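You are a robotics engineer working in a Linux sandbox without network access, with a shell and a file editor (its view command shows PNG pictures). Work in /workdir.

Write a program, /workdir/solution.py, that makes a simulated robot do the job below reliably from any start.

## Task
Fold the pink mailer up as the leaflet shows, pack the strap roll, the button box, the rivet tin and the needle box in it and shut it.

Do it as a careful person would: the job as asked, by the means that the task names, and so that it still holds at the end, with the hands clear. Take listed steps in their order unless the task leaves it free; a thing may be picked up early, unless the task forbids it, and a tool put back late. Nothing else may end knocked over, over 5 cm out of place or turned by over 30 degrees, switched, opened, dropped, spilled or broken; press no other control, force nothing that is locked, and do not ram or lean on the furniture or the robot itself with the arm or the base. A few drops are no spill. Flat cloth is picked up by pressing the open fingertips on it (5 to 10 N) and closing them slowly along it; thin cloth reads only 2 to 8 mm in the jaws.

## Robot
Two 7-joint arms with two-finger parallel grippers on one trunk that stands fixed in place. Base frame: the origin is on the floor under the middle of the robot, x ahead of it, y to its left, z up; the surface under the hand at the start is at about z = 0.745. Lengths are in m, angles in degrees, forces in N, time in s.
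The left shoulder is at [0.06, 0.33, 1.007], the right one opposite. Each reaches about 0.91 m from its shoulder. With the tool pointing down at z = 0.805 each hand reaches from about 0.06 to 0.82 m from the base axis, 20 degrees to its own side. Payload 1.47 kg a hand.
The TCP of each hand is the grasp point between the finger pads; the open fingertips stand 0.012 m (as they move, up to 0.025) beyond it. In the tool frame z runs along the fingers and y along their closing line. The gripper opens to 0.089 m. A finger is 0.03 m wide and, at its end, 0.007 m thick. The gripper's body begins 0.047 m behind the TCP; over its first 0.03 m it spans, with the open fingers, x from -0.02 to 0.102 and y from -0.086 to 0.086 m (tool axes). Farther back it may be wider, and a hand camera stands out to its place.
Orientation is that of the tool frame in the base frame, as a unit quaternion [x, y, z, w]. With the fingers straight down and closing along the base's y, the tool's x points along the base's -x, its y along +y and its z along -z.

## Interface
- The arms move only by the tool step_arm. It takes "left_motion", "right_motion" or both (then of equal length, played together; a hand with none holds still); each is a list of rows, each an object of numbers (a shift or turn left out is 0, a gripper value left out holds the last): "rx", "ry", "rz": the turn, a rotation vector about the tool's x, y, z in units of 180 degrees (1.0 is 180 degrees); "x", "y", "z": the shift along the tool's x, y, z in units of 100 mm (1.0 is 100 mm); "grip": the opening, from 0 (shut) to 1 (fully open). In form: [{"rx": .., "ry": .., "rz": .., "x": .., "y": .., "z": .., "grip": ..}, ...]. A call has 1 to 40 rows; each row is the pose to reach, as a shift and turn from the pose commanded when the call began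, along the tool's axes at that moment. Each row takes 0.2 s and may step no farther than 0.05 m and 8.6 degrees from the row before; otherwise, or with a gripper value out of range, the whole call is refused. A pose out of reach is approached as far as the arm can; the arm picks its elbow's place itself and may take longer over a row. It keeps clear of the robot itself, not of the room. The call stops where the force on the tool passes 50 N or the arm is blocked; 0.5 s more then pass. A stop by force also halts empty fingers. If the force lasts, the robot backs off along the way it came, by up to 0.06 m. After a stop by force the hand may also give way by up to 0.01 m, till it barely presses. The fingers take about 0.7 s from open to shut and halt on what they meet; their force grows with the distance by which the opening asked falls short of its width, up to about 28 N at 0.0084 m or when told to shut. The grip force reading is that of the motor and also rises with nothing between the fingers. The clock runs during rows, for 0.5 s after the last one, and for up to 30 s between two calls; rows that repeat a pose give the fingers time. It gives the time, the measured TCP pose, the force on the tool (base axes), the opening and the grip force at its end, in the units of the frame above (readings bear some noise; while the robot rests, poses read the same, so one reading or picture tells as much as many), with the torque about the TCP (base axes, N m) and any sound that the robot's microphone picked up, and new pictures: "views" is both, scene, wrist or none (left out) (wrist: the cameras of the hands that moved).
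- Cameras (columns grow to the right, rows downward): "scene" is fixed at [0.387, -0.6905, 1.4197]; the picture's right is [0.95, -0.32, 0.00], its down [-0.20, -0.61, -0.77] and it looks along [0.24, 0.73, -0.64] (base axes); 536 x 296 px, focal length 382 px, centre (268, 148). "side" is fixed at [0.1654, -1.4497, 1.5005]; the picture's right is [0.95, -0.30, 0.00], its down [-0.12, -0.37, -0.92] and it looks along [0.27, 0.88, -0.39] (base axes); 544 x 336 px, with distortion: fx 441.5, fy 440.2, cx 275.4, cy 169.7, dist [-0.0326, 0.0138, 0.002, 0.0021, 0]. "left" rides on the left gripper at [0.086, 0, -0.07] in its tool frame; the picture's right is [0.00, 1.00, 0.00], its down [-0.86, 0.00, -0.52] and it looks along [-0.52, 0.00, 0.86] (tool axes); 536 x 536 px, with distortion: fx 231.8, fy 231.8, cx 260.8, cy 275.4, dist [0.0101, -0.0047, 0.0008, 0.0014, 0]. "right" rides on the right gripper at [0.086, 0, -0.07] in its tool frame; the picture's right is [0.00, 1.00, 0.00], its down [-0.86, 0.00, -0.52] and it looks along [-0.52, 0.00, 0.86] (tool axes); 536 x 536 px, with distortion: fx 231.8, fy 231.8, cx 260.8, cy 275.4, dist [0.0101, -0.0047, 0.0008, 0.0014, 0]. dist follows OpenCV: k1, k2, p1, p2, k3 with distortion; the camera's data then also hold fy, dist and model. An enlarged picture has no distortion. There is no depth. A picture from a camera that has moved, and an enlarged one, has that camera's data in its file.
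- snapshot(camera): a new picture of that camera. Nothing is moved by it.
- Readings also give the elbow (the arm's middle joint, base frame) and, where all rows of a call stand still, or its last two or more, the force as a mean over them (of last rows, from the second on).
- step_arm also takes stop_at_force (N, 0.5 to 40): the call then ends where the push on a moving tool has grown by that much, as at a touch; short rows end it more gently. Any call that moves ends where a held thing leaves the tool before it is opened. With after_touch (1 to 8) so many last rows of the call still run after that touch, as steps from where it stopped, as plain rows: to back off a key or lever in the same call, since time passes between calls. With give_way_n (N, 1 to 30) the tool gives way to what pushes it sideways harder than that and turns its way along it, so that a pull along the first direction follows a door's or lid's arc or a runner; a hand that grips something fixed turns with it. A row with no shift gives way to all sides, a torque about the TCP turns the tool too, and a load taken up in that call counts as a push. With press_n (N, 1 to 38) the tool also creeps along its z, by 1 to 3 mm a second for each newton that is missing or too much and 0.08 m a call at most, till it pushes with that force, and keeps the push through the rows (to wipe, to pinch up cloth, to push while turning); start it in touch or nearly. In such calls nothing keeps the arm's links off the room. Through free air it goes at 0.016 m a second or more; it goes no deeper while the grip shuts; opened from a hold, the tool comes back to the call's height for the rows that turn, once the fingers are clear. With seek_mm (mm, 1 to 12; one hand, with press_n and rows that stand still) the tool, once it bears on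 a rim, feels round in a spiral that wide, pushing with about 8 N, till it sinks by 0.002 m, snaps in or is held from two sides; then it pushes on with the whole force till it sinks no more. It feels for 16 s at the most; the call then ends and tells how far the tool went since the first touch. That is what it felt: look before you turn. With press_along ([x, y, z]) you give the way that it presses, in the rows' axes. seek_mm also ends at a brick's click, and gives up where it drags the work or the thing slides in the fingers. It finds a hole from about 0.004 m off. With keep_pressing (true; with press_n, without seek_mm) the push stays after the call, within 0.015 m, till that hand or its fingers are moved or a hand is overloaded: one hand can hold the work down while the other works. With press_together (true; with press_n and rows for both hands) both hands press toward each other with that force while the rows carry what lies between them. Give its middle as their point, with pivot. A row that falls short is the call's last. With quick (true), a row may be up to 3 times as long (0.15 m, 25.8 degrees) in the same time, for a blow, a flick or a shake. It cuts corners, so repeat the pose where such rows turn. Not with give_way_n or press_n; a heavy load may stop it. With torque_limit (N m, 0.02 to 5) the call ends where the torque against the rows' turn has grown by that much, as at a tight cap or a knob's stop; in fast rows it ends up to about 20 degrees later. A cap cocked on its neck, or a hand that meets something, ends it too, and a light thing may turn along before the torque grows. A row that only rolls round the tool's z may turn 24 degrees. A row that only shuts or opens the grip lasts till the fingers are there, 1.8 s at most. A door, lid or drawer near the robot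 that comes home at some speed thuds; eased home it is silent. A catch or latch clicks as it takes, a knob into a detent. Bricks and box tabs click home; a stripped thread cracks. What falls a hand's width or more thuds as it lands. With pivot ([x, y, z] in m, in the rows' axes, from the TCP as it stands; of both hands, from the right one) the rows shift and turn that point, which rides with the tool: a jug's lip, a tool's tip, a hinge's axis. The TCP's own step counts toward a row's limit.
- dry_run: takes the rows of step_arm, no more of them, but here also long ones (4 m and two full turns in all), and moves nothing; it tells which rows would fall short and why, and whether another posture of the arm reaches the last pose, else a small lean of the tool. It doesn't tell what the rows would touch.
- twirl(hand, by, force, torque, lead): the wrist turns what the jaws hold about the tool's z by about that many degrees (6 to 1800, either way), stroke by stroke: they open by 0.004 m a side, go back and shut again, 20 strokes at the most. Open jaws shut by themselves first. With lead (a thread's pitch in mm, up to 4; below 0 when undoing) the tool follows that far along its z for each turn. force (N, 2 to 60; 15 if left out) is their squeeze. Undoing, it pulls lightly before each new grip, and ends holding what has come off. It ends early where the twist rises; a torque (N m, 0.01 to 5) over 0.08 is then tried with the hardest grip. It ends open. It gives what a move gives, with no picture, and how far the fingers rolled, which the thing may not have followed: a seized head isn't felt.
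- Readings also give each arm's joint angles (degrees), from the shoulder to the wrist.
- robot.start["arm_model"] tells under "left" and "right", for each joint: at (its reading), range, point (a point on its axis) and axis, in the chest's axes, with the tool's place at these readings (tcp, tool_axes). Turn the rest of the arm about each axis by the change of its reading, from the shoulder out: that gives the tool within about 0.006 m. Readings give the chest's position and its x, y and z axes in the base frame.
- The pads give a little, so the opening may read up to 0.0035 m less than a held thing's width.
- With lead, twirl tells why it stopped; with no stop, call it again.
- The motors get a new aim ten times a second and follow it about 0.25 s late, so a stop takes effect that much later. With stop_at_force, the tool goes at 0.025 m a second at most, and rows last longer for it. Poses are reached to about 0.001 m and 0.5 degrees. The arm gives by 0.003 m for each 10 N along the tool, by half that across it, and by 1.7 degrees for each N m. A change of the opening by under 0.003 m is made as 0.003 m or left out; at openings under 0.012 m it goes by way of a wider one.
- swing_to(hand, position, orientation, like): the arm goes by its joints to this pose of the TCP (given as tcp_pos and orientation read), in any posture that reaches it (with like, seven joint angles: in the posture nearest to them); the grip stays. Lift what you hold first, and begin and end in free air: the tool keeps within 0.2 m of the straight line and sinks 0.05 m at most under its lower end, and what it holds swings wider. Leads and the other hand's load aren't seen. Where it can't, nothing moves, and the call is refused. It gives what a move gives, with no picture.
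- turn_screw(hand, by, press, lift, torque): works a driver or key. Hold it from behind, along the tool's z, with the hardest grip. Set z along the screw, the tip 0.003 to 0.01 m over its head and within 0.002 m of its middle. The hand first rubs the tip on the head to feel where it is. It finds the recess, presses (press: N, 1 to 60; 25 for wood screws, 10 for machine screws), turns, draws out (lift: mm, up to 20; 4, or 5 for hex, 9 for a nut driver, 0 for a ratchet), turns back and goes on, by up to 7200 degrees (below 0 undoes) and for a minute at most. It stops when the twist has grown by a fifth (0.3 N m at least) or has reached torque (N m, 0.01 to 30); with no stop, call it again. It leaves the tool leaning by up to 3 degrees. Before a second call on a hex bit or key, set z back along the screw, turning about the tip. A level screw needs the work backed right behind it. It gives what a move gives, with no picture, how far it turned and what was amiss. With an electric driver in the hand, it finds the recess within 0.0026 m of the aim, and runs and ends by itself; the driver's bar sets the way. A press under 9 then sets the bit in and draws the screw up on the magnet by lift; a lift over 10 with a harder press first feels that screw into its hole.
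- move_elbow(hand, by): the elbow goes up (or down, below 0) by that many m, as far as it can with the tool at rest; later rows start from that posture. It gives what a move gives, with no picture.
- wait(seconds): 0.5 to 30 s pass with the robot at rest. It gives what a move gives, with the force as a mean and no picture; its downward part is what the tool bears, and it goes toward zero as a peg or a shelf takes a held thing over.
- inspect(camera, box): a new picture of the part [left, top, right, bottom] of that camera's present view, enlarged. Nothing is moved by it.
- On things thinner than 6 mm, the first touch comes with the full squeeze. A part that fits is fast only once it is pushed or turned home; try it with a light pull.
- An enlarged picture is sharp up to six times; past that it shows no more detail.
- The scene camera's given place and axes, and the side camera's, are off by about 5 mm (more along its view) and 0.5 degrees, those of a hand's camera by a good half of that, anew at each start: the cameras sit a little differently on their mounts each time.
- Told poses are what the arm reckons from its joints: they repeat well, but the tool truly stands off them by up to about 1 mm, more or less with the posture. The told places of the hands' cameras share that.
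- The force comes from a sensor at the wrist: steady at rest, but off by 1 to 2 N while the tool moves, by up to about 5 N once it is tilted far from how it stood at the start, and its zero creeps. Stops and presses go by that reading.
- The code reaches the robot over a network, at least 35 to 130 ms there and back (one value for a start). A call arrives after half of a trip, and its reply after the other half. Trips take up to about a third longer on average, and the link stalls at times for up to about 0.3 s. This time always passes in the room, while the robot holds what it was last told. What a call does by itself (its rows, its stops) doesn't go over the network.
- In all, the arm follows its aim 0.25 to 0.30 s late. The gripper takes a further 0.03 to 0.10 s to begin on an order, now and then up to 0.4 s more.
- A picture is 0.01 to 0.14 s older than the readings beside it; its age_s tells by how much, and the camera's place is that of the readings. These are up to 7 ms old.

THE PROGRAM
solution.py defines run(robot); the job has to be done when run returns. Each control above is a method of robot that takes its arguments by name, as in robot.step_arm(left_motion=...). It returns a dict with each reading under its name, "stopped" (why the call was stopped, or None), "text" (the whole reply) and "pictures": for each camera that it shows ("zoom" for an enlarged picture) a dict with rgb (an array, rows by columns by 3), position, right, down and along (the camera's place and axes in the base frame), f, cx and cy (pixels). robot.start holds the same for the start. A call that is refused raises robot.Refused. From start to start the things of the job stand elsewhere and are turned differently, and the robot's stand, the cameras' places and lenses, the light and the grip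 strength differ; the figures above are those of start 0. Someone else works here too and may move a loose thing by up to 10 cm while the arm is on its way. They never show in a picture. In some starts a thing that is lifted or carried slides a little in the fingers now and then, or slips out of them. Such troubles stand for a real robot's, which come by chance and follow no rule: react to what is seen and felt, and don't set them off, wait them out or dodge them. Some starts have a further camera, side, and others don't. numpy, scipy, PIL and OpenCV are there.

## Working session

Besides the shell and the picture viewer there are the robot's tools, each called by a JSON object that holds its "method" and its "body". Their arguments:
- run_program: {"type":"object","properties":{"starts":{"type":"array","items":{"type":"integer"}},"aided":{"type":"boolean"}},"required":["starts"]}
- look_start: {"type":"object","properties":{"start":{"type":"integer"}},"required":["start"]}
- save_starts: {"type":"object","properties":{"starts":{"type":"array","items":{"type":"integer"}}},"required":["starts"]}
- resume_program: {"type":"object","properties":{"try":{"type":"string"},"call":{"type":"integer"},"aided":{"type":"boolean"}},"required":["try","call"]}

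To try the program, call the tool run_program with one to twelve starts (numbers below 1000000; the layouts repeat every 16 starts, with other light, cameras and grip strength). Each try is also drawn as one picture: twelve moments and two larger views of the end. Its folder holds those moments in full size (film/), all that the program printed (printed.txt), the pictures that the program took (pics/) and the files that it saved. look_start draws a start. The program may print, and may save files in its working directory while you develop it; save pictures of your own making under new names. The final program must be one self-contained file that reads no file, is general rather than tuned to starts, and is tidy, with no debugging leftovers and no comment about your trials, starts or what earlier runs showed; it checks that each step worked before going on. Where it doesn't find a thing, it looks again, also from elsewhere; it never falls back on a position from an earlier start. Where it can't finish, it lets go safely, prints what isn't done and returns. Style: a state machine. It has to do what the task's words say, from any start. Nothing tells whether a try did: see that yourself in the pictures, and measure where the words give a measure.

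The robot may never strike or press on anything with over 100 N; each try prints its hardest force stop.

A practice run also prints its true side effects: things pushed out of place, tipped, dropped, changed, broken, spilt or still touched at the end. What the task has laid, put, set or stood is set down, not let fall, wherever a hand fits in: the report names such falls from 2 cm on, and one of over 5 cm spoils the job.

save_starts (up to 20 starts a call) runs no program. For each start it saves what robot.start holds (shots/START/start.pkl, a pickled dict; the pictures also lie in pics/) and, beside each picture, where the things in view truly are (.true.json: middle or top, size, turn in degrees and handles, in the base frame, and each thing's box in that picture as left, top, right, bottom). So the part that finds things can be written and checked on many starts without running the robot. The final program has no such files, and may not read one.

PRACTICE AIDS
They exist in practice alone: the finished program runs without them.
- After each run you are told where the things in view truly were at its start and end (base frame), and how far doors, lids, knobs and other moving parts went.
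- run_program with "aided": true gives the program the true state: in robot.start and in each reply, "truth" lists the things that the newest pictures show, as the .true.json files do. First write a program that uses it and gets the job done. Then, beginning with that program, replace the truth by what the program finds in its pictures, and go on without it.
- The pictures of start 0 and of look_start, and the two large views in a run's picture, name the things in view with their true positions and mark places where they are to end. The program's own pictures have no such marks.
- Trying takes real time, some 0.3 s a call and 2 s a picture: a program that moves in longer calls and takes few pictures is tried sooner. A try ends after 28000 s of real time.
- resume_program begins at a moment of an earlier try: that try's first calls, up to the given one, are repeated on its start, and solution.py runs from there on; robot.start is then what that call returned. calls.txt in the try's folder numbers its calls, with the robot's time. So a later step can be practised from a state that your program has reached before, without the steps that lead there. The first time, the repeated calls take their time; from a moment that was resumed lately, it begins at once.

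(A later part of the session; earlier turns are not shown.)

```bash
cd /workdir; sed -n 245,410p dev/job2.py
```

```text
        rig.press(s, inward, 11.5, [wall_lifter(box, s, 0, gap, level) for gap in (4, *[2] * 8)])
        self.say("edge " + str(((rig.aim[s].p - wall_lifter(box, s, 0).p) @ box.R).round(1)) + str((rig.force(s) @ box.R).round(1)))  # dbg
        if -rig.force(s) @ inward < 5:
            raise Trouble("the front wall's edge was not felt")
        self.expect({"front": 15})
        for angles in ([1, 3, 5, 7.5, 10], [12.5, 15, 17.5, 20, 23, 26], [30, 34, 38, 42, 46, 50]):
            if np.linalg.norm(rig.force(s)) > 3:
                drift = .5 * (rig.force(s) @ sideways) * sideways
                offset = rig.aim[s].p + drift - wall_lifter(box, s, wall).p
                middle, wall = (wall + angles[-1]) / 2, angles[-1]
                rig.press(s, cos(middle) * inward - sin(middle) * UP, 11.5, [wall_lifter(box, s, a).shifted(offset) for a in angles])
        rig.go(s, rig.aim[s].shifted(-45 * inward), self.hover(s, -100, 70, 110, 76, 90))

    def place(self):
        """Draws the blank by its front wall to where it is to be folded, and bends that wall far past upright."""
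        rig, s = self.rig, -self.worker
        self.hold(s, watch=(40, 215, 150, 40, 170), stray=4)
        rig.go(s, *map(self.grip, span(88, 134, 6)), slack=12)
        rig.wait(4)
        rig.go(s, *map(self.grip, span(134, 88, 8)))
        if not self.pinched(s):
            raise Trouble("the front wall slipped out of the jaws")
        return "back_wall"

    # ---- the back wall and the ears

    def back_wall(self):
        """Takes a back ear in the jaws and folds the wall far past upright by it."""
        rig, s = self.rig, self.worker
        if self.model.get("back", 0) > 72:
            return "ears"
        self.hold(-s, 0, (40, 170, 120, 40, 160))
        box, wall = self.box, max(self.model.get("back", 0), 0)
        self.take_ear(s, wall)
        self.expect({"back": 88, **{f"{hand} {end} ear": 0 for hand in HANDS.values() for end in WALLS.values()}})
        rig.go(s, *[wall_folder(box, s, a) for a in span(wall, max(wall + 6, 60), 6)])
        self.release()
        rig.travel({-s: [self.hover(-s, -60, 260, 150, 40, 90), self.hover(-s, -55, 270, 150, 40, 165)]})
        rig.unwind(-s)
        rig.go(s, *[wall_folder(box, s, a) for a in span(max(wall + 6, 60), 149, 6)], slack=12)
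        self.say("over " + str(rig.read(s, "joint angles")))  # dbg
        rig.wait(25)
        rig.go(s, *[ear_grip(box, s, a, np.interp(a, [88, 116, 145], [0, -2, -22])) for a in span(149, 92, 7)], ear_grip(box, s, 92, 0, 30, under=False))
        rig.go(s, rig.aim[s].shifted(-70 * rig.aim[s].R[:, 2]))
        rig.travel({s: [rig.aim[s].shifted(box.R @ [0, 50 * s, 10]), self.hover(s, -55, 250, 150, 40, 165)]})
        rig.unwind(s)
        rig.travel({hand: [self.lookout(hand)] for hand in HANDS})
        self.look(*HANDS)
        if self.model["back"] <= 72:
            raise Trouble("the back wall is not up")
        return "ears"

    def take_ear(self, s, wall):
        """Slips a finger under the back ear; while that lies flat, the holder tips the blank to lift it off the table."""
        rig, box = self.rig, self.box
        outward, under = box.R @ [0, s, 0], box.R @ [sin(wall), 0, -cos(wall)]
        fork, tip = wall_folder(box, s, wall, 56), 1 if wall < 15 else 0

        def holder(share):
            return self.grip(np.interp(share * tip, [0, .5, 1], [88, 64, 55])).shifted(38 * share * tip * UP)
        rig.move({s: [fork.shifted(55 * outward + 40 * UP), fork.shifted(52 * outward + 11 * under)], -s: [holder(1)]})
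        rig.go(s, fork.shifted(14 * outward + 11 * under), step=12)
        rig.move({s: [fork.shifted(5 * outward + 3 * under), fork], -s: [holder(.5), holder(0)]}, step=8, swing=5)
        rig.go(s, *[wall_folder(box, s, wall, width) for width in (43, 30, 20, 13, 0, 0)])
        if not self.pinched(s):
            raise Trouble("the ear is not between the pads")

    def open_ears(self, s):
        return [e for e in (1, -1) if self.model.get(f"{HANDS[s]} {WALLS[e]} ear", 0) < 70]

    def ears(self):
        for s in (self.worker, -self.worker):
            ends = self.open_ears(s)
            if ends:
                self.hold(-s)
                self.rig.travel({s: [self.aside(s)]})
                for e in ends:
                    self.turn_ear(s, e)
                self.rig.travel({s: [self.aside(s), self.lookout(s)]})
                self.look(s, -s)
                if self.open_ears(s):
                    raise Trouble("an ear is not turned in")
        return "flaps"

    def turn_ear(self, s, e):
        """Pushes an ear almost flat on to its wall, so that it stays square."""
        box, rig, wall = self.box, self.rig, self.model[WALLS[e]]
        name = f"{HANDS[s]} {WALLS[e]} ear"
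        begin = min(self.model.get(name, 0), 70)
        ready = ear_pusher(box, s, e, wall, begin, 14)
        rig.travel({s: [ready.shifted(box.R @ [0, 48 * s, 25])]})
        self.expect({name: 88})
        rig.go(s, ready, *[ear_pusher(box, s, e, wall, a) for a in span(begin, 168, 14)])
        rig.wait(1)
        rig.go(s, *[ear_pusher(box, s, e, wall, a) for a in span(168, 90, 20)], ear_pusher(box, s, e, wall, 90, 70).shifted(25 * UP))

    # ---- the side walls

    def flaps(self):
        """Gives both side flaps a set, so that a finger can get behind them."""
        for s in (-self.worker, self.worker):
            if self.flap_is_flat(s):
                self.hold(-s)
                self.raise_flap(s)
                self.look(s, -s)
                if self.flap_is_flat(s):
                    raise Trouble("a side flap is not up")
        return "sides"

    def flap_is_flat(self, s):
        return s not in self.curled and self.model.get(HANDS[s] + " outer", 0) < 27

    def raise_flap(self, s):
        """The holder tips the box up so that a finger gets under the side flap and stands it up."""
        rig, box = self.rig, self.box
        edge, hoisted = np.array([228, 43]), self.grip().shifted(55 * UP)
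        rig.move({s: [side_scoop(box, s, edge + [8, 45], 35, 0), side_scoop(box, s, edge + [16, -19], 35, 0)], -s: [hoisted]})
        self.say("hoisted", 1)  # dbg
        rig.go(s, side_scoop(box, s, edge, 35, 24), step=12)
        self.say("scooped", 1)  # dbg
        self.expect({HANDS[s] + " outer": 48})
        rise = side_rise(box, s, 8)
        rig.move({s: rise + rise[-1:] * 4 + rise[:2:-2] + [side_lifter(box, s, 20)], -s: [hoisted.shifted(-55 * t * UP) for t in span(0, 1, .2)]})
        rig.travel({s: [side_scoop(box, s, [225, 125], 35, 0), self.lookout(s)]})

    def sides(self):
        for s in (self.worker, -self.worker):
            if s not in self.rolled:
                if self.flap_is_flat(s):
                    return "flaps"
                self.hold(-s)
                self.rig.travel({s: [side_scoop(self.box, s, [225, 125], 35, 0)]})
                if not self.rolled:
                    self.right_back_wall(s)
                if s in self.curled:
                    self.close_side(s)
                else:
                    self.roll_side(s)
                self.seat_tabs(s)
                self.rolled.append(s)
                self.fix({"front": 88, "back": 89, **{f"{HANDS[s]} {name}": 90 for name in ("outer", "top", "inner")}})
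                self.rig.go(s, side_clamp(self.box, s, 100), self.lookout(s))
                self.look(s, -s)
        self.release()
        return "pack"

    def right_back_wall(self, s):
        """Turning the ears in leaves the back wall leaning out; a light push on the lid stands it up again."""
        box, wall = self.box, min(self.model["back"], 72) - 2
        self.rig.travel({s: [wing_pusher(box, s, wall, 16, 190)]})
        self.rig.go(s, wing_pusher(box, s, wall, 16), *[wing_pusher(box, s, a) for a in (*span(wall, 101, 4), 101, 101, 97, 93, 89, 85)],
                    wing_pusher(box, s, 85, 6, 190))
        self.say("righted",1)  # dbg
        self.model["back"] = 86
        self.rig.travel({s: [side_scoop(box, s, [225, 125], 35, 0)]})

    def roll_side(self, s):
        """Rolls the flap over the ears: the upper crease is bent first, by a push close to it."""
        rig, box = self.rig, self.box.moved(0, -1.5 * s)
        rig.travel({s: [side_scoop(box, s, [228, 80], 35, 0), side_lifter(box, s, 20)]})
        rig.go(s, *side_rise(box, s, 20))
        bends = ((16, 12, 34), (28, 12, 28), (42, 12, 22), (56, 12, 18), (70, 14, 18), (84, 16, 18), (100, 18, 18), (104, 22, 18),
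                 (96, 34, 24, 18, 52), (92, 44, 32, 14, 46), (90, 54, 40, 8, 40), (90, 64, 47, 2, 32))
        self.curled[s] = rig.clicks
        self.fix({f"{HANDS[s]} {end} ear": 90 for end in WALLS.values()})
        self.expect({f"{HANDS[s]} {name}": 55 for name in ("outer", "top", "inner")})
```

```bash
cd /workdir; cat dev/see.py dev/see2.py; cat dev/dbg.py dev/mk.sh dev/res.py dev/lg.sh
```

```text
# ---------------------------------------------------------------- the mailer's shape

def rectangle(u0, u1, v0, v1):
    return [(u0, v0), (u1, v0), (u1, v1), (u0, v1)]


def mailer_panels():
    """name: (parent, point on the crease, direction away from it, outline), all in the flat blank."""
    notch = [(-124 + 10 * sin(a), -10 * cos(a)) for a in range(0, 181, 30)]
    tuck = [(244.3, 81.5), (282, 81.5), (291, 78), (296, 72), (298.5, 63)]
    panels = {"floor": (None, (0, 0), (1, 0), rectangle(-61.5, 61.5, -98, 98)),
              "front": ("floor", (-61.5, 0), (-1, 0), [(-61.5, -95), (-124, -95), *notch, (-124, 95), (-61.5, 95)]),
              "back": ("floor", (61.5, 0), (1, 0), rectangle(61.5, 124.5, -95, 95)),
              "lid": ("back", (124.5, 0), (1, 0), rectangle(124.5, 244.3, -87, 87)),
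              "tuck": ("lid", (244.3, 0), (1, 0), tuck + [(u, -v) for u, v in tuck[::-1]])}
    ear = [(64, 95), (122, 95), (119.5, 127.5), (106.5, 151.3), (64, 151.3)]
    wing = [(125, 87), (127, 96), (133, 107), (155, 127), (177, 140), (217, 140), (235, 87)]
    tabs = [(55.5, 228), (41, 228), (40, 230.3), (22, 230.3), (21, 228)]
    inner = [(-58, 168), (58, 168), *tabs, *[(-u, v) for u, v in tabs[::-1]]]
    for s, side in HANDS.items():
        for name, parent, v, outline in (("front ear", "front", 95, [(-u, v) for u, v in ear]), ("back ear", "back", 95, ear),
                                         ("outer", "floor", 98, rectangle(-63, 63, 98, 161)),
                                         ("top", side + " outer", 161, rectangle(-58, 58, 161, 168)),
                                         ("inner", side + " top", 168, inner), ("wing", "lid", 87, wing)):
            panels[f"{side} {name}"] = (parent, (0, s * v), (0, s), [(a, s * b) for a, b in outline])
    return panels


PANELS = mailer_panels()


def placements(model):
    """Rotation and shift that take each panel from the flat blank to the base frame."""
    box = Frame(model["x"], model["y"], model["yaw"])
    placed = {"floor": (box.R, box.origin)}
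    for name, (parent, (u, v), (du, dv), _) in list(PANELS.items())[1:]:
        fold = turn("y", -du * model.get(name, 0)) if du else turn("x", dv * model.get(name, 0))
        crease = np.array([u, v, CARD / 2])
        R, shift = placed[parent]
        placed[name] = (R @ fold, shift + R @ (crease - fold @ crease))
    return placed


def lifted(outline, z):
    return np.column_stack([outline, np.full(len(outline), z)])


def cut_edges(name):
    """Indices of the outline's edges that are cut, not creased."""
    outline = np.array(PANELS[name][3], float)
    creases = [(np.array(at), np.array(way)) for other, (parent, at, way, _) in PANELS.items() if parent and name in (other, parent)]
    return [i for i in range(len(outline)) if not any(np.abs((outline[[i - 1, i]] - at) @ way).max() < .1 for at, way in creases)]


SLOTS = [lifted(rectangle(e * 19.5, e * 43.5, s * 89.7, s * 92.7), 1.5) for e in (1, -1) for s in (1, -1)]
CUTS = {name: cut_edges(name) for name in PANELS}


# ---------------------------------------------------------------- pictures

MOUNT = ("pitch", "pan", "roll", "right", "down", "along", "bleed")     # a hand camera's errors; bleed is of edges, in pixels
OPEN_TIP = np.array([14.1, 49.6, 12.3])                         # what the camera sees as the end of an open finger
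BALL = np.array([(cos(a) * cos(b), sin(a) * cos(b), sin(b)) for a in range(0, 360, 30) for b in range(-90, 91, 30)])


def arm_balls(tool, elbow):
    """Balls that cover a hand and its forearm."""
    spots = [((0, s * (tool.width / 2 + 3), z), 16) for s in (1, -1) for z in (12, -4)]
    spots += [((0, s * y, z), r) for s in (1, -1) for y, z, r in ((12 + tool.width / 2, -30, 22), (25 + tool.width / 4, -60, 32), (25, -100, 45))]
    spots += [((88, 0, -80), 26), ((55, 0, -105), 26), ((0, 0, -150), 55), ((0, 0, -200), 58)]
    wrist = tool.p - 260 * tool.R[:, 2]
    return [(tool.p + tool.R @ at, r) for at, r in spots] + [(wrist + t * (elbow - wrist), 65) for t in np.linspace(0, 1, 8)]


class View:
    """An undistorted hand-camera picture with its colours told relative to the table's."""

    def __init__(self, hand, picture, tool, table=None, other=None):
        self.hand, self.tool = hand, tool
        self.K = np.array([[picture["f"], 0, picture["cx"] - .5], [0, picture.get("fy", picture["f"]), picture["cy"] - .5], [0, 0, 1]])
        self.rgb = cv2.undistort(np.ascontiguousarray(picture["rgb"]), self.K, np.array(picture.get("dist", np.zeros(5)), float))
        self.told = 1000 * np.array(picture["position"], float), np.column_stack([picture["right"], picture["down"], picture["along"]])
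        self.mount({})
        logs = np.log(cv2.GaussianBlur(self.rgb.astype(np.float32), (0, 0), .7) + 6)
        colour = np.dstack([logs[..., 0] - logs[..., 1], logs[..., 2] - logs[..., 1], logs[..., 1]]).astype(np.float32)
        self.table = self.table_colour(colour) if table is None else table
        self.red, self.blue, self.light = np.moveaxis(colour - self.table, 2, 0)
        burnt = cv2.dilate(self.rgb, np.ones((3, 3), np.uint8)) >= 250
        red = np.where(burnt[..., 0], np.maximum(self.red, 3 * self.blue), self.red)
        self.pink = ramp(red + self.blue, .26, .46) * ramp(red, .14, .22) * ramp(self.blue, .02, .08) * (self.light > -1.9)
        disc = cv2.getStructuringElement(cv2.MORPH_ELLIPSE, (5, 5))
        light = np.ascontiguousarray(self.light)
        striped = cv2.morphologyEx(light, cv2.MORPH_CLOSE, disc) - cv2.morphologyEx(light, cv2.MORPH_OPEN, disc)
        self.pink *= 1 - ramp(striped, .12, .3)
        self.clear = self.unhidden(other)
        self.sure, self.white = self.clear * ~burnt[..., :2].all(axis=2), burnt.all(axis=2)

    @staticmethod
    def table_colour(colour):
        """The table is the large, bright, greenest part of the picture."""
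        pixels = cv2.blur(colour, (7, 7))[:420:3, ::3].reshape(-1, 3)
        pixels = pixels[pixels[:, 2] > np.percentile(pixels[:, 2], 90) - .6]
        magenta = pixels[:, 0] + pixels[:, 1]
        return np.median(pixels[magenta < np.percentile(magenta, 8) + .06], axis=0)

    def unhidden(self, other):
        """The part of the picture that this hand and the other arm, given as balls, leave free."""
        hidden = np.zeros(self.pink.shape, np.uint8)
        half, tip = self.tool.width / 2, tip_length(self.tool.width)
        for s in (1, -1):
            for block in ([(0, 0), (8, 0), (0, 42), (16, 42)], [(-14, 40), (18, 36), (-25, 62), (55, 60)]):
                corners = np.array([(x, s * (half + y), tip - back) for y, back in block for x in (-16, 16)])
                cv2.fillConvexPoly(hidden, cv2.convexHull(self.project(self.tool.p + corners @ self.tool.R.T).astype(np.int32)), 1)
        for centre, radius in other or ():
            if (centre - self.place) @ self.axes[:, 2] > radius / 2:
                ball = centre + radius * BALL
                cv2.fillConvexPoly(hidden, cv2.convexHull(np.clip(self.project(ball), -3e3, 3e3).astype(np.int32)), 1)
        hidden = cv2.dilate(hidden, np.ones((17, 17), np.uint8))
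        hidden[410:], hidden[:3], hidden[:, :3], hidden[:, -3:] = 1, 1, 1, 1
        return 1 - hidden.astype(np.float32)

    def mount(self, model):
        offsets = np.array([model.get(f"{self.hand} {name}", 0) for name in MOUNT])
        place, axes = self.told
        self.place, self.axes = place + axes @ offsets[3:6], axes @ turn("xyz", offsets[:3])
        return self

    def project(self, points):
        seen = (points - self.place) @ self.axes
        return (seen / np.maximum(seen[..., 2:], 8)) @ self.K[:2].T

    def on_plane(self, pixels, z):
        rays = np.column_stack([pixels, np.ones(len(pixels))]) @ np.linalg.inv(self.K).T @ self.axes.T
        return self.place + rays * ((z - self.place[2]) / rays[:, 2:])

    def fingertips(self):
        """Pairs of a fingertip's place and the pixel where it shows, for fully open fingers."""
        found = []
        for s in (1, -1) if self.tool.width > JAW - 1 else ():
            tip = self.tool.p + self.tool.R @ (OPEN_TIP * [1, s, 1])
            left, top = np.round(self.project(tip)).astype(int) - 24
            patch = np.exp(self.light[top:top + 48, left:left + 48])
            ground = np.percentile(patch[:8], 10)
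            dark = 1 - ramp(patch, .35 * ground, .85 * ground)
            rows = np.flatnonzero((dark > .5).sum(axis=1) > 5)
            if ground > .55 and len(rows) and 8 < rows[0] < 38:
                end = dark[rows[0] - 4:rows[0] + 4]
                column = end[5:].sum(axis=0) @ np.arange(48) / end[5:].sum()
                row = rows[0] + 3.5 - end[:, int(column) - 2:int(column) + 4].sum(axis=0).mean()
                found.append((tip, np.array([left + column, top + row])))
        return found

    def draw(self, model):
        """Where the picture would be pink: on the card's faces, but not on its cut edges."""
        self.mount(model)
        canvas = np.zeros((2 * len(self.rgb),) * 2, np.uint8)
        fixed = lambda points: np.round((self.project(points) * 2 + .5) * 16).astype(np.int32)
        layers = []
        for name, (R, shift) in placements(model).items():
            if name.endswith(" ear") and model.get(name.split()[0] + " inner") == 90:
                continue
            faces = [lifted(PANELS[name][3], z) @ R.T + shift for z in (0, CARD)]
            middle = faces[0].mean(axis=0)
            if (self.place - middle) @ R[:, 2] < 0:
                faces.reverse()
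            layers.append((middle[2] > TABLE + 6, -np.linalg.norm(self.place - middle), name, faces))
        for raised, _, name, (far, near) in sorted(layers, key=lambda layer: layer[:2]):
            near, far = fixed(near), fixed(far)
            for i in CUTS[name] if raised else ():
                cv2.fillConvexPoly(canvas, np.array([near[i - 1], near[i], far[i], far[i - 1]]), 0, shift=4)
            cv2.fillPoly(canvas, [near], 255, shift=4)
            if name == "floor":
                cv2.fillPoly(canvas, [fixed(Frame(model["x"], model["y"], model["yaw"]).point(slot)) for slot in SLOTS], 60, shift=4)
        drawn = cv2.resize(canvas, None, fx=.5, fy=.5, interpolation=cv2.INTER_AREA).astype(np.float32) / 255
        rim = cv2.morphologyEx(drawn, cv2.MORPH_GRADIENT, cv2.getStructuringElement(cv2.MORPH_CROSS, (3, 3)))
        return drawn + rim * model.get(self.hand + " bleed", 0) / 2


def ramp(x, low, high):
    return np.clip((x - low) / (high - low), 0, 1)


def misfit(views, model, blur):
    shrink, parts = max(1, int(blur / 1.5)), []
    for view in views:
        gap = cv2.resize((view.draw(model) - view.pink) * view.sure, None, fx=1 / shrink, fy=1 / shrink, interpolation=cv2.INTER_AREA)
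        parts.append(cv2.GaussianBlur(gap, (0, 0), blur / shrink).ravel() * shrink)
    return np.concatenate(parts)


def fit(views, model, names, blurs=(8, 8, 4, 4, 2, 2, 1.2, 1.2), also=lambda model: []):
    """Adjusts the named values of the model till its drawing matches the pictures."""
    model = {**dict.fromkeys(names, 0), **model}
    for blur in blurs:
        errors = lambda changes: np.concatenate([misfit(views, {**model, **changes}, blur), also({**model, **changes})])
        steps = np.array([.12 if name.split()[-1] in ("yaw", *MOUNT[:3]) else .4 for name in names]) * blur
        slopes = np.array([errors({name: model[name] + step}) - errors({name: model[name] - step}) for name, step in zip(names, steps)]) / 2
        used = np.abs(slopes).max(axis=0) > 1e-3
        slopes, now = slopes[:, used], errors({})
        change = np.linalg.solve(slopes @ slopes.T + .1 * np.eye(len(names)), -slopes @ now[used])
        change *= steps * min(1, 6 / (np.abs(change).max() + 1e-6))
        for share in (1, .4, .15):
            changes = {name: model[name] + share * amount for name, amount in zip(names, change)}
            if np.sum(errors(changes) ** 2) < np.sum(now ** 2):
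                model.update(changes)
                break
    return model


def cost(views, model):
    return np.sum(misfit(views, model, 3) ** 2)


def scan(views, model, creases):
    """The model with each of these creases at the angle, of a coarse set, that suits the pictures best."""
    for name in creases * 2:
        model = min(({**model, name: angle} for angle in range(0, 106, 15)), key=lambda guess: cost(views, guess))
    return model


def calibrate(views, model):
    """Finds the flat blank and, from its perspective and the fingertips, how the camera of these views really sits."""
    names = [f"{views[0].hand} {name}" for name in MOUNT]
    spread = np.array([.3, .3, .3, 2, 2, 2, 1])
    tips = [(view, *tip) for view in views for tip in view.mount({}).fingertips()]

    def also(trial):
        return np.concatenate([[trial.get(name, 0) for name in names] / spread] +
                              [2 * (view.mount(trial).project(place) - pixel) for view, place, pixel in tips])
    return fit(views, model, ["x", "y", "yaw"] + names, (4, 4, 3, 3, 2, 2, 1.5, 1.5, 1.5), also)


def mismatch(views, model):
    """The share of the drawn mailer that the pictures don't bear out, and the reverse."""
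    drawn = [view.draw(model) * view.sure for view in views]
    wrong = sum(cv2.erode(np.abs(d - view.pink * view.sure), np.ones((3, 3))).sum() for d, view in zip(drawn, views))
    return wrong / (sum(d.sum() for d in drawn) + 1)


def refit(views, known, loose, doubtful):
    """The model brought up to date; it searches about if the mailer is not where or how it was expected."""
    place = ["x", "y", "yaw"]

    def refined(guess):
        return fit(views, fit(views, guess, place, (8, 4)), place + loose, (6, 4, 3, 2, 1.5))
    model = refined(known)
    if doubtful:
        other = refined(scan(views, known, doubtful))
        model = other if cost(views, other) < .8 * cost(views, model) else model
    if mismatch(views, model) > .12:
        guesses = [{**known, "x": known["x"] + dx, "y": known["y"] + dy} for dx in (-70, 0, 70) for dy in (-70, 0, 70)]
        guesses = [fit(views, guess, place, (24, 24, 16, 16, 8, 8)) for guess in guesses]
        other = refined(min(guesses, key=lambda guess: mismatch(views, guess)))
        model = other if mismatch(views, other) < .7 * mismatch(views, model) else model
    return model


# ---------------------------------------------------------------- the table from above

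CELL = 3.0
GRID = np.dstack(np.meshgrid(np.arange(120, 960, CELL), np.arange(-750, 750, CELL), indexing="ij"))


def from_above(views, layer, z=TABLE + CARD):
    """Map of a picture layer on a level plane, and of where that plane is seen."""
    total, seen = 0, 0
    for view in views:
        pixels = view.project(np.dstack([GRID, np.full(GRID.shape[:2], z)])).astype(np.float32)
        total = total + cv2.remap((layer(view) * view.clear).astype(np.float32), pixels, None, cv2.INTER_LINEAR)
        seen = seen + cv2.remap(view.clear, pixels, None, cv2.INTER_LINEAR)
    return total / np.maximum(seen, 1e-3), seen > .5


def find_blank(views):
    """Rough place of the flat blank, or None."""
    pink, seen = from_above(views, lambda view: view.pink * view.sure)
    votes, best = np.where(seen, 2 * pink - 1, 0).astype(np.float32), (0.45, None)
    for yaw in range(-66, 67, 6):
        stencil = np.zeros((221, 221), np.float32)
        for *_, outline in PANELS.values():
            corners = np.array(outline) @ turn("z", yaw)[:2, :2].T / CELL + 110
            cv2.fillPoly(stencil, [np.round(corners[:, ::-1]).astype(np.int32)], 1)
        score = cv2.filter2D(votes, -1, stencil / stencil.sum(), borderType=cv2.BORDER_CONSTANT)
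        if score.max() > best[0]:
            x, y = GRID[np.unravel_index(score.argmax(), score.shape)]
            best = (score.max(), {"x": x, "y": y, "yaw": yaw})
    return best[1]


def find_table_edge(views):
    green, _ = from_above(views, lambda view: (np.abs(view.red) < .09) & (np.abs(view.blue) < .09) & (view.light > -.6), TABLE)
    green = cv2.morphologyEx((green > .5).astype(np.uint8), cv2.MORPH_OPEN, np.ones((5, 5), np.uint8))
    columns = green.any(axis=0) & (np.abs(GRID[0, :, 1]) < 450)
    return np.percentile(GRID[green.argmax(axis=0), 0, 0][columns], 20)


def find_tray_rims(views, edge):
    rim, _ = from_above(views, lambda view: (view.red - view.blue > .3) & (view.red > .1) & (view.light > -.8), TABLE + 10)
    count, labels, stats, _ = cv2.connectedComponentsWithStats(((rim > .45) & (GRID[..., 0] > edge + 15)).astype(np.uint8))
    return GRID[(labels > 0) & (stats[labels, cv2.CC_STAT_AREA] > 15)]


def work_place(model, edge, rims):
    """Where to fold: square to the robot, within easy reach, with room for a finger beside both flaps."""
    x = min(edge + 215, 495)
    ends = np.array([(u, s * v, 0) for s in (1, -1) for u, v in ((-58, 230), (-30, 230), (0, 230), (30, 230), (58, 230), (120, 150), (200, 141))])

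    def room(y, t):
        at = Frame(*((1 - t) * np.array([model["x"], model["y"], model["yaw"]]) + t * np.array([x, y, 0])))
        return np.linalg.norm(at.point(ends)[:, None, :2] - rims, axis=2).min(initial=99)

    def merit(y):
        return min(room(y, 1) - 12, min(room(y, t) for t in (.2, .4, .6, .8)), 25) - .04 * abs(y)
    return Frame(x, max(model["y"] + np.arange(-60, 61, 3), key=merit), 0)


# ---------------------------------------------------------------- the things to pack

class Item:
    """A flat box or round thing: its size, its colour, and where and how it is set in the mailer."""

    def __init__(self, size, colour, place, lean=0, tilt=0, roll=0, shiny=False):
        self.size, self.colour, self.place = size, colour, place
        self.lean, self.tilt, self.roll = lean, tilt, roll
        self.round = size[0] == size[1]
        self.width = size[0] if roll else size[1]
        outline = [(cos(a), sin(a)) for a in range(0, 360, 10)] if self.round else rectangle(-1, 1, -1, 1)
        self.corners = np.vstack([lifted(np.array(outline) * size[:2] / 2, z) for z in (size[2] if shiny else 0, size[2])])


ITEMS = {
    "button box": Item((40, 60, 18), lambda v: (v.blue < -.6) & (v.red - v.blue / 4 < .75) & (v.red + v.blue < -.3), (-22, 37), lean=-6),
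    "needle box": Item((30, 75, 17), lambda v: (v.red < -.22) & (v.blue > .03) & (v.light > -1.2), (-15, -36), tilt=-4, roll=90),
    "strap roll": Item((52, 52, 20), lambda v: (v.blue > .11) & (v.red > -.05) & (v.blue > v.red + .07) & (v.light < -.4), (30, 33), lean=-4, tilt=18),
    "rivet tin": Item((50, 50, 18), lambda v: (np.abs(v.red - .12) < .09) & (np.abs(v.blue - .095) < .095) & (v.light > -1.2) | v.white,
                      (30, -33), lean=-4, tilt=18, shiny=True),
}
TRAY = TABLE + 5
ROSE = np.array([(cos(a), sin(a)) for a in range(0, 360, 10)]).T


def match_item(view, item, outline, z):
    """The place at which the item's silhouette best fits an outline in the picture, and by how many mm the two differ."""
    extent, middle = (outline @ ROSE).max(axis=0) + .5, view.on_plane(outline, z + item.size[2] / 2).mean(axis=0)
    gaps = lambda p: (view.project(Frame(*p, z).point(item.corners)) @ ROSE).max(axis=0) - extent
    start = min(([*middle[:2], yaw] for yaw in ([0] if item.round else range(-90, 90, 15))), key=lambda p: np.std(gaps(p)))
    found = least_squares(gaps, start, x_scale=[1, 1, 2], loss="soft_l1", max_nfev=20)
    return Frame(*found.x, z), np.sqrt(np.mean(found.fun ** 2)) * ((middle - view.place) @ view.axes[:, 2]) / view.K[0, 0]


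def find_item(views, item, z=TRAY):
    """Place of the item as it stands on a level surface, and how badly it fits (in mm); the place is None if nothing is like it."""
    best = None, 7
    for view in views:
        mask = cv2.morphologyEx((item.colour(view) * view.clear).astype(np.uint8), cv2.MORPH_OPEN, np.ones((3, 3), np.uint8))
        for contour in cv2.findContours(mask, cv2.RETR_EXTERNAL, cv2.CHAIN_APPROX_SIMPLE)[0]:
            outline = cv2.convexHull(contour)[:, 0].astype(float)
            ground = view.on_plane(outline, z + item.size[2])
            share = cv2.contourArea(ground[:, :2].astype(np.float32)) / (item.size[0] * item.size[1])
            in_reach = np.all((ground[:, 0] > 250) & (ground[:, 0] < 820) & (np.abs(ground[:, 1]) < 700))
            if in_reach and .3 < share < 3 and cv2.contourArea(contour) > .6 * cv2.contourArea(cv2.convexHull(contour)):
                best = min(best, match_item(view, item, outline, z), key=lambda found: found[1])
    return best


# ---- debugging
_HEARD=[]
def _T(r):
    return {t['name'].replace('pink mailer','').strip():t for t in r.get('truth',[])}
def _ab(n): return ''.join(w[0] for w in n.replace(' wall','').replace('wall ','').replace('lid wing','wing').replace(' flap','').split())
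def _say(self,tag='',z=0,log=False):
    r=self.rig.reply; t=_T(r)
    s=' '.join(_ab(n)+'=%.0f'%x['now'] for n,x in sorted(t.items()) if 'now' in x and abs(x['now'])>1.5)
    b=t.get('')
    if z: s+=' Z '+' '.join(_ab(n)+'=%.0f'%(1000*x['centre'][2]-746.5) for n,x in sorted(t.items()) if 'now' in x and _ab(n) in('lbe','rbe','li','ri','t','b'))
    f=lambda k:' '.join('%.1f'%x for x in r[k+'_contact_force'])
    print('%.0f'%r['time'],tag,'|',s,'|',b and '%.0f %.0f %.0f y%.0f t%.0f'%(*(1000*np.array(b['centre'])),b['yaw']+90,b['tilt']) or '','| L',f('left'),'R',f('right'),' '.join(_HEARD),file=open('log.txt','a')); _HEARD.clear()
def _seen(self,views,m):
    self.say('SEEN %.1f %.1f y%.1f %s mis %.2f'%(m['x'],m['y'],m['yaw'],' '.join(_ab(n)+'=%.0f'%m[n] for n in sorted(self.loose)),mismatch(views,m)),log=True)
    import pickle
    self.count=getattr(self,'count',0)+1
    for v in views:
        im=v.rgb[...,::-1].copy(); cs,_=cv2.findContours((v.draw(m)>.5).astype(np.uint8),cv2.RETR_LIST,cv2.CHAIN_APPROX_NONE); cv2.drawContours(im,cs,-1,(0,255,0),1)
        cv2.imwrite('fit%02d_%s.jpg'%(self.count,v.hand),(im*(.7+.3*v.clear[...,None])).astype(np.uint8))
Job.say=_say; Job.seen=_seen
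_View,_refit=View,refit
class View(_View):
    def __init__(s,hand,picture,tool,table=None,other=None):
        s.args=dict(hand=hand,pic={k:v for k,v in picture.items() if k!='rgb'},png=cv2.imencode('.png',picture['rgb'])[1],tool=_plain(tool),table=table,other=other)
        _View.__init__(s,hand,picture,tool,table,other)
def refit(views,known,loose,doubtful):
    import pickle,sys,time
    job=sys._getframe(1).f_locals['self']; t0=time.process_time(); out=_refit(views,known,loose,doubtful)
    pickle.dump(dict(views=[v.args for v in views],known=dict(known),loose=list(loose),doubtful=list(doubtful),out=dict(out),truth=job.rig.reply.get('truth'),t=job.rig.reply['time'],where=sys._getframe(2).f_code.co_name,cpu=time.process_time()-t0),open('looks.pkl','ab'))
    return out
_ARM={'left': {'at': [71.76, -25.66, -42.3, 123.94, -17.4, 76.39, -143.34], 'range': [[-175.0, 175.0], [-116.0, 118.0], [-175.0, 175.0], [-3.0, 181.0], [-175.0, 175.0], [-95.0, 178.0], [-175.0, 175.0]], 'point': [[0.06, 0.33, 0.0], [0.06, 0.33, 0.0], [0.0203, 0.4505, 0.2641], [0.0648, 0.4283, 0.2809], [0.3596, 0.2378, 0.2713], [0.3596, 0.2378, 0.2713], [0.4204, 0.1925, 0.1742]], 'axis': [[0.0, 0.0, -1.0], [0.9498, 0.313, 0.0], [0.1355, -0.4112, -0.9014], [0.5125, 0.8077, -0.2914], [-0.7791, 0.5801, 0.2376], [0.5971, 0.8022, -0.0009], [0.0024, -0.0006, 1.0]], 'slides': [False, False, False, False, False, False, False], 'tcp': [0.42, 0.1926, 0.0244], 'tool_axes': [[-1.0, 0.0, 0.0024], [0.0, 1.0, 0.0006], [-0.0024, 0.0006, -1.0]]}, 'right': {'at': [83.4, -16.67, -49.47, 112.56, -12.84, 78.74, -142.3], 'range': [[-175.0, 175.0], [-116.0, 118.0], [-175.0, 175.0], [-3.0, 181.0], [-175.0, 175.0], [-95.0, 178.0], [-175.0, 175.0]], 'point': [[0.06, -0.33, 0.0], [0.06, -0.33, 0.0], [0.0503, -0.4135, 0.2807], [0.0937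, -0.3856, 0.2905], [0.3817, -0.1848, 0.2976], [0.3817, -0.1848, 0.2976], [0.4418, -0.1383, 0.2006]], 'axis': [[0.0, 0.0, 1.0], [-0.9934, 0.1149, 0.0], [-0.033, -0.2849, 0.958], [-0.5619, 0.798, 0.218], [0.7759, 0.5998, -0.1955], [-0.6116, 0.7912, 0.0], [-0.0002, -0.0001, -1.0]], 'slides': [False, False, False, False, False, False, False], 'tcp': [0.4418, -0.1383, 0.0508], 'tool_axes': [[-1.0, 0.0, 0.0002], [0.0, 1.0, -0.0001], [-0.0002, -0.0001, -1.0]]}}
def _plain(x):
    if isinstance(x,Frame): return ('Frame',*map(float,x.origin[:2]),float(x.yaw))
    if isinstance(x,Pose): return ('Pose',x.p.tolist(),x.R.tolist(),x.width)
    if isinstance(x,np.ndarray): return ('arr',x.round(3).tolist())
    if isinstance(x,dict): return {k:_plain(v) for k,v in x.items()}
    if isinstance(x,list): return [_plain(v) for v in x]
    if isinstance(x,(float,np.floating)): return round(float(x),3)
    return x
def _rich(x):
    if isinstance(x,tuple) and x and x[0]=='Frame': return Frame(*x[1:])
    if isinstance(x,tuple) and x and x[0]=='Pose': return Pose(x[1],np.array(x[2]),x[3])
    if isinstance(x,tuple) and x and x[0]=='arr': return np.array(x[1],np.float32)
    if isinstance(x,dict): return {k:_rich(v) for k,v in x.items()}
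    if isinstance(x,list): return [_rich(v) for v in x]
    return x
def _dump(job,state):
    d={k:_plain(v) for k,v in vars(job).items() if k not in('robot','rig','last','count')}
    open('state_%s.txt'%state,'w').write(repr(dict(d,carrier=job.rig.carrier,aim=_plain(job.rig.aim),time=job.rig.reply['time'])))
Job.mark=_dump
class _Spy:
    def __init__(s,robot): s.r=robot; s.start=robot.start; s.Refused=robot.Refused; s.q=[robot.start[h+'_joint angles'] for h in('left','right')]
    def __getattr__(s,name):
        def f(**k):
            import pickle,sys
            r=getattr(s.r,name)(**k)
            _HEARD.extend(l[:150] for l in r['text'].split('\n') if re.search('heard|left the tool',l))
            if name=='snapshot' and 'truth' in r: s.job.rig.reply={**s.job.rig.reply,'truth':r['truth']}
            if name in('step_arm','move_elbow','swing_to'):
                fr=sys._getframe(); names=[]
                while fr: names.append(fr.f_code.co_name); fr=fr.f_back
                q=[r[h+'_joint angles'] for h in('left','right')]
                pickle.dump(dict(name=name,k=k,q0=s.q,q=q,t=r['time'],stopped=r['stopped'],where=[n for n in names if hasattr(Job,n)][:3],f=[r[h+'_contact_force'] for h in('left','right')]),open('spy.pkl','ab')); s.q=q
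            return r
        return f
def make(robot,init=None):
    robot=_Spy(robot)
    robot.start.setdefault('arm_model',_ARM)
    job=robot.job=Job(robot)
    if init:
        init=_rich(init); init.pop('time',0); job.rig.aim=init.pop('aim',job.rig.aim); job.rig.carrier=init.pop('carrier',None)
        for k,v in init.items(): setattr(job,k,v)
    return job
def drive(robot,state='survey',until='done',init=None,hook=None):
    job=make(robot,init); seen={}
    if hook: hook(job)
    while state not in(until,'done'):
        print('==',state,'%.1f'%job.rig.reply['time'],file=open('log.txt','a'))
        seen[state]=seen.get(state,0)+1; _dump(job,state+(str(seen[state]) if seen[state]>1 else ''))
        try: state=getattr(job,state)()
        except (Trouble,robot.Refused) as e:
            print('%.0f'%job.rig.reply['time'],state,'TROUBLE',str(e)[:200]); job.say('TROUBLE '+str(e)[:200])
            for c in('left','right','scene'): robot.snapshot(camera=c)
            state=job.setback(state)
    _dump(job,state)
    return job
#!/bin/bash
# mk.sh 'python body of run()'
cd /workdir; cat dev/rig.py dev/see*.py dev/job?.py dev/dbg.py dev/exp1.py > solution.py; printf '\n\ndef run(robot):\n    %s\n' "$1" >> solution.py; python3 -c "import ast;ast.parse(open('solution.py').read())"; python3 -m pyflakes solution.py 2>/dev/null | head
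# res.py RUN MARK [STATE] [UNTIL] : builds solution.py to resume from a dumped state; prints the call number
import sys,subprocess,glob
run=glob.glob('/workdir/runs/%s*'%sys.argv[1])[0]; mark=sys.argv[2]
state=sys.argv[3] if len(sys.argv)>3 else mark; until=sys.argv[4] if len(sys.argv)>4 else 'done'
d=open(f'{run}/state_{mark}.txt').read(); t=eval(d)['time']
calls=[l.split() for l in open(run+'/calls.txt') if l.strip() and l.split()[0].isdigit()]
n=[int(c[0]) for c in calls if float(c[1])<=t+.06 and c[3] not in('snapshot','inspect')][-1]
subprocess.run(['/workdir/dev/mk.sh',f'drive(robot,{state!r},{until!r},{d})'])
print(run.split('/')[-1],'call',n)
#!/bin/bash
cat /workdir/runs/$1*/log.txt | sed -E 's/\b(lbe|lfe|rbe|rfe|li|lo|lt|ri|ro|rt)=[0-9-]+ //g; s/np.float64//g; s/array//g' | cut -c1-${2:-200}
```

```bash
cd /workdir; sed -n 408,430p dev/job2.py; bash dev/lg.sh 071_start127 220 | sed -n '/== pack/,$p' | head -80
```

```text
        self.curled[s] = rig.clicks
        self.fix({f"{HANDS[s]} {end} ear": 90 for end in WALLS.values()})
        self.expect({f"{HANDS[s]} {name}": 55 for name in ("outer", "top", "inner")})
        rig.go(s, *[side_roller(box, s, 90, *bend) for bend in bends], step=2.5)
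        self.say("rolled")  # dbg

    def close_side(self, s):
        """Takes a flap that has sprung back after its rolling between the open jaws, and brings it over the ears again."""
        box = self.box
        self.rig.travel({s: [side_straddler(box, s, 190, z, 45, 85) for z in (70, 28)]})
        way = ((140, 28, 45, 85), (101, 50, 45, 60), (101, 57, 45, 22), (101, 44, 45, 22), (101, 42, 30, 21), (101, 34, 15, 24), (101, 22, 2, 32))
        self.rig.go(s, *[side_straddler(box, s, *step) for step in way], step=3, swing=3)
        self.say("rolled")  # dbg

    def seat_tabs(self, s):
        """Squeezes the double wall low down and drags its inner side to the floor, then presses on its top, till the tabs click."""
        rig, box = self.rig, self.box
        for squeezes in range(4):
            if squeezes:
                rig.go(s, *[side_finger(box, s, 75, z, 0, 28) for z in (8, 8, 15)])
            rig.go(s, *[side_finger(box, s, 99.5 - width, 15, 0, width) for width in (26, 22, 18, 14)], *[side_clamp(box, s, 15)] * 3)
            self.say("squeezed w %.1f" % rig.measured(s).width)  # dbg
            if not 13 < rig.measured(s).width < 30:
== pack 341.0
== fetch 341.0
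347 item button box (([590.3, 404.2, 750. ]), -26) e 1.3[[0.591, 0.404, 0.759]] | f=89 | 502 6 746 y4 t0 | L -0.4 -0.2 -0.4 R 0.1 -0.3 -0.2 
348 item button box (([590.4, 404.1, 750. ]), -27) e 1.3[[0.591, 0.404, 0.759]] | f=89 | 502 6 746 y4 t0 | L -0.2 -0.2 -0.8 R 0.2 -0.3 -0.2 
== stow 354.5
357 SEEN 504.1 6.3 y3.5  mis 0.01 | | 502 6 746 y4 t0 | L -0.8 -0.4 -0.6 R -0.3 -0.5 0.0 
365 set down 1.5 w 59.7 | b=89 f=89 | 502 5 746 y4 t0 | L -0.5 0.0 0.1 R 0.0 -0.2 0.1 
== pack 370.4
== fetch 370.4
377 item needle box (([ 569.3, -334.9,  750. ]), -4) e 0.9[[0.568, -0.335, 0.758]] | f=89 | 502 5 746 y4 t0 | L -0.5 -0.4 -0.7 R 0.1 -0.1 -0.2 
378 item needle box (([ 581.8, -339.5,  750. ]), -5) e 1.9[[0.588, -0.343, 0.759]] | f=89 | 502 5 746 y4 t0 | L -0.4 -0.4 -0.6 R -0.2 -0.3 0.4 
381 TROUBLE a finger came down on something beside the needle box | f=89 | 502 5 746 y4 t0 | L -0.4 -0.3 -0.6 R 0.1 0.2 1.1 
== recover 380.8
395 SEEN 502.1 5.5 y4.6  mis 0.01 | | 502 5 746 y4 t0 | L -0.3 -0.3 -0.4 R 0.1 -0.2 -0.2 
== pack 395.2
== fetch 395.2
408 item needle box (([ 596.2, -346.5,  750. ]), -7) e 0.9[[0.595, -0.347, 0.758]] | f=89 | 502 5 746 y4 t0 | L -0.4 -0.3 -0.5 R -0.1 0.0 0.0 
410 item needle box (([ 596.3, -345.7,  750. ]), -7) e 1.4[[0.595, -0.347, 0.758]] | f=89 | 502 5 746 y4 t0 | L -0.4 -0.2 -0.7 R -0.1 -0.1 0.5 
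416 TROUBLE the item slipped out of the jaws | f=89 | 502 5 746 y4 t0 | L -0.3 -0.5 -0.7 R 0.1 -0.5 0.0 stopped in row 3 (right hand): the held thing left the tool; the commanded pose is now the measured one
== recover 415.8
428 SEEN 502.0 5.6 y4.6  mis 0.01 | | 502 5 746 y4 t0 | L -0.3 -0.5 -0.7 R -0.1 -0.3 0.1 
== pack 427.8
== fetch 427.8
441 item needle box (([ 614. , -342.9,  750. ]), -14) e 0.8[[0.613, -0.343, 0.758]] | f=89 | 502 5 746 y4 t0 | L -0.5 -0.4 -0.9 R -0.4 -0.5 -0.3 
442 item needle box (([ 613.9, -342.7,  750. ]), -14) e 1.1[[0.613, -0.343, 0.758]] | f=89 | 502 5 746 y4 t0 | L -0.3 -0.3 -0.7 R 0.0 -0.4 -0.6 
444 TROUBLE a finger came down on something beside the needle box | f=89 | 502 5 746 y4 t0 | L -0.3 -0.1 -0.9 R -0.9 -0.1 1.4 
== recover 444.3
456 SEEN 502.0 5.5 y4.6  mis 0.01 | | 502 5 746 y4 t0 | L -0.2 -0.2 -0.9 R 0.2 -0.4 -0.3 
== pack 456.3
== fetch 456.3
470 item needle box (([ 614.4, -343.2,  750. ]), -14) e 0.9[[0.613, -0.343, 0.758]] | f=89 | 502 5 746 y4 t0 | L -0.4 -0.1 -0.8 R -0.2 -0.4 -0.4 
473 item needle box (([ 614.3, -342.3,  750. ]), -14) e 1.1[[0.613, -0.343, 0.758]] | f=89 | 502 5 746 y4 t0 | L -0.4 -0.2 -1.0 R 0.0 -0.3 -0.1 
475 TROUBLE a finger came down on something beside the needle box | f=89 | 502 5 746 y4 t0 | L -0.6 -0.2 -0.8 R -0.2 -0.4 0.5 
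== recover 475.4
489 SEEN 502.1 5.3 y4.6  mis 0.01 | | 502 5 746 y4 t0 | L -0.7 -0.4 -0.6 R -0.1 -0.2 0.0 
== pack 489.2
== fetch 489.2
502 item needle box (([ 614. , -342.9,  750. ]), -14) e 0.9[[0.613, -0.343, 0.758]] | f=89 | 502 5 746 y4 t0 | L -0.4 -0.1 -0.6 R 0.4 0.0 -0.2 
504 item needle box (([ 614.3, -342.3,  750. ]), -13) e 1.1[[0.613, -0.343, 0.758]] | f=89 | 502 5 746 y4 t0 | L -0.5 0.0 -0.9 R 0.1 -0.4 -0.1 
506 TROUBLE a finger came down on something beside the needle box | f=89 | 502 5 746 y4 t0 | L -0.6 -0.1 -0.8 R -0.1 -0.4 0.1 
== give_up 506.4
```

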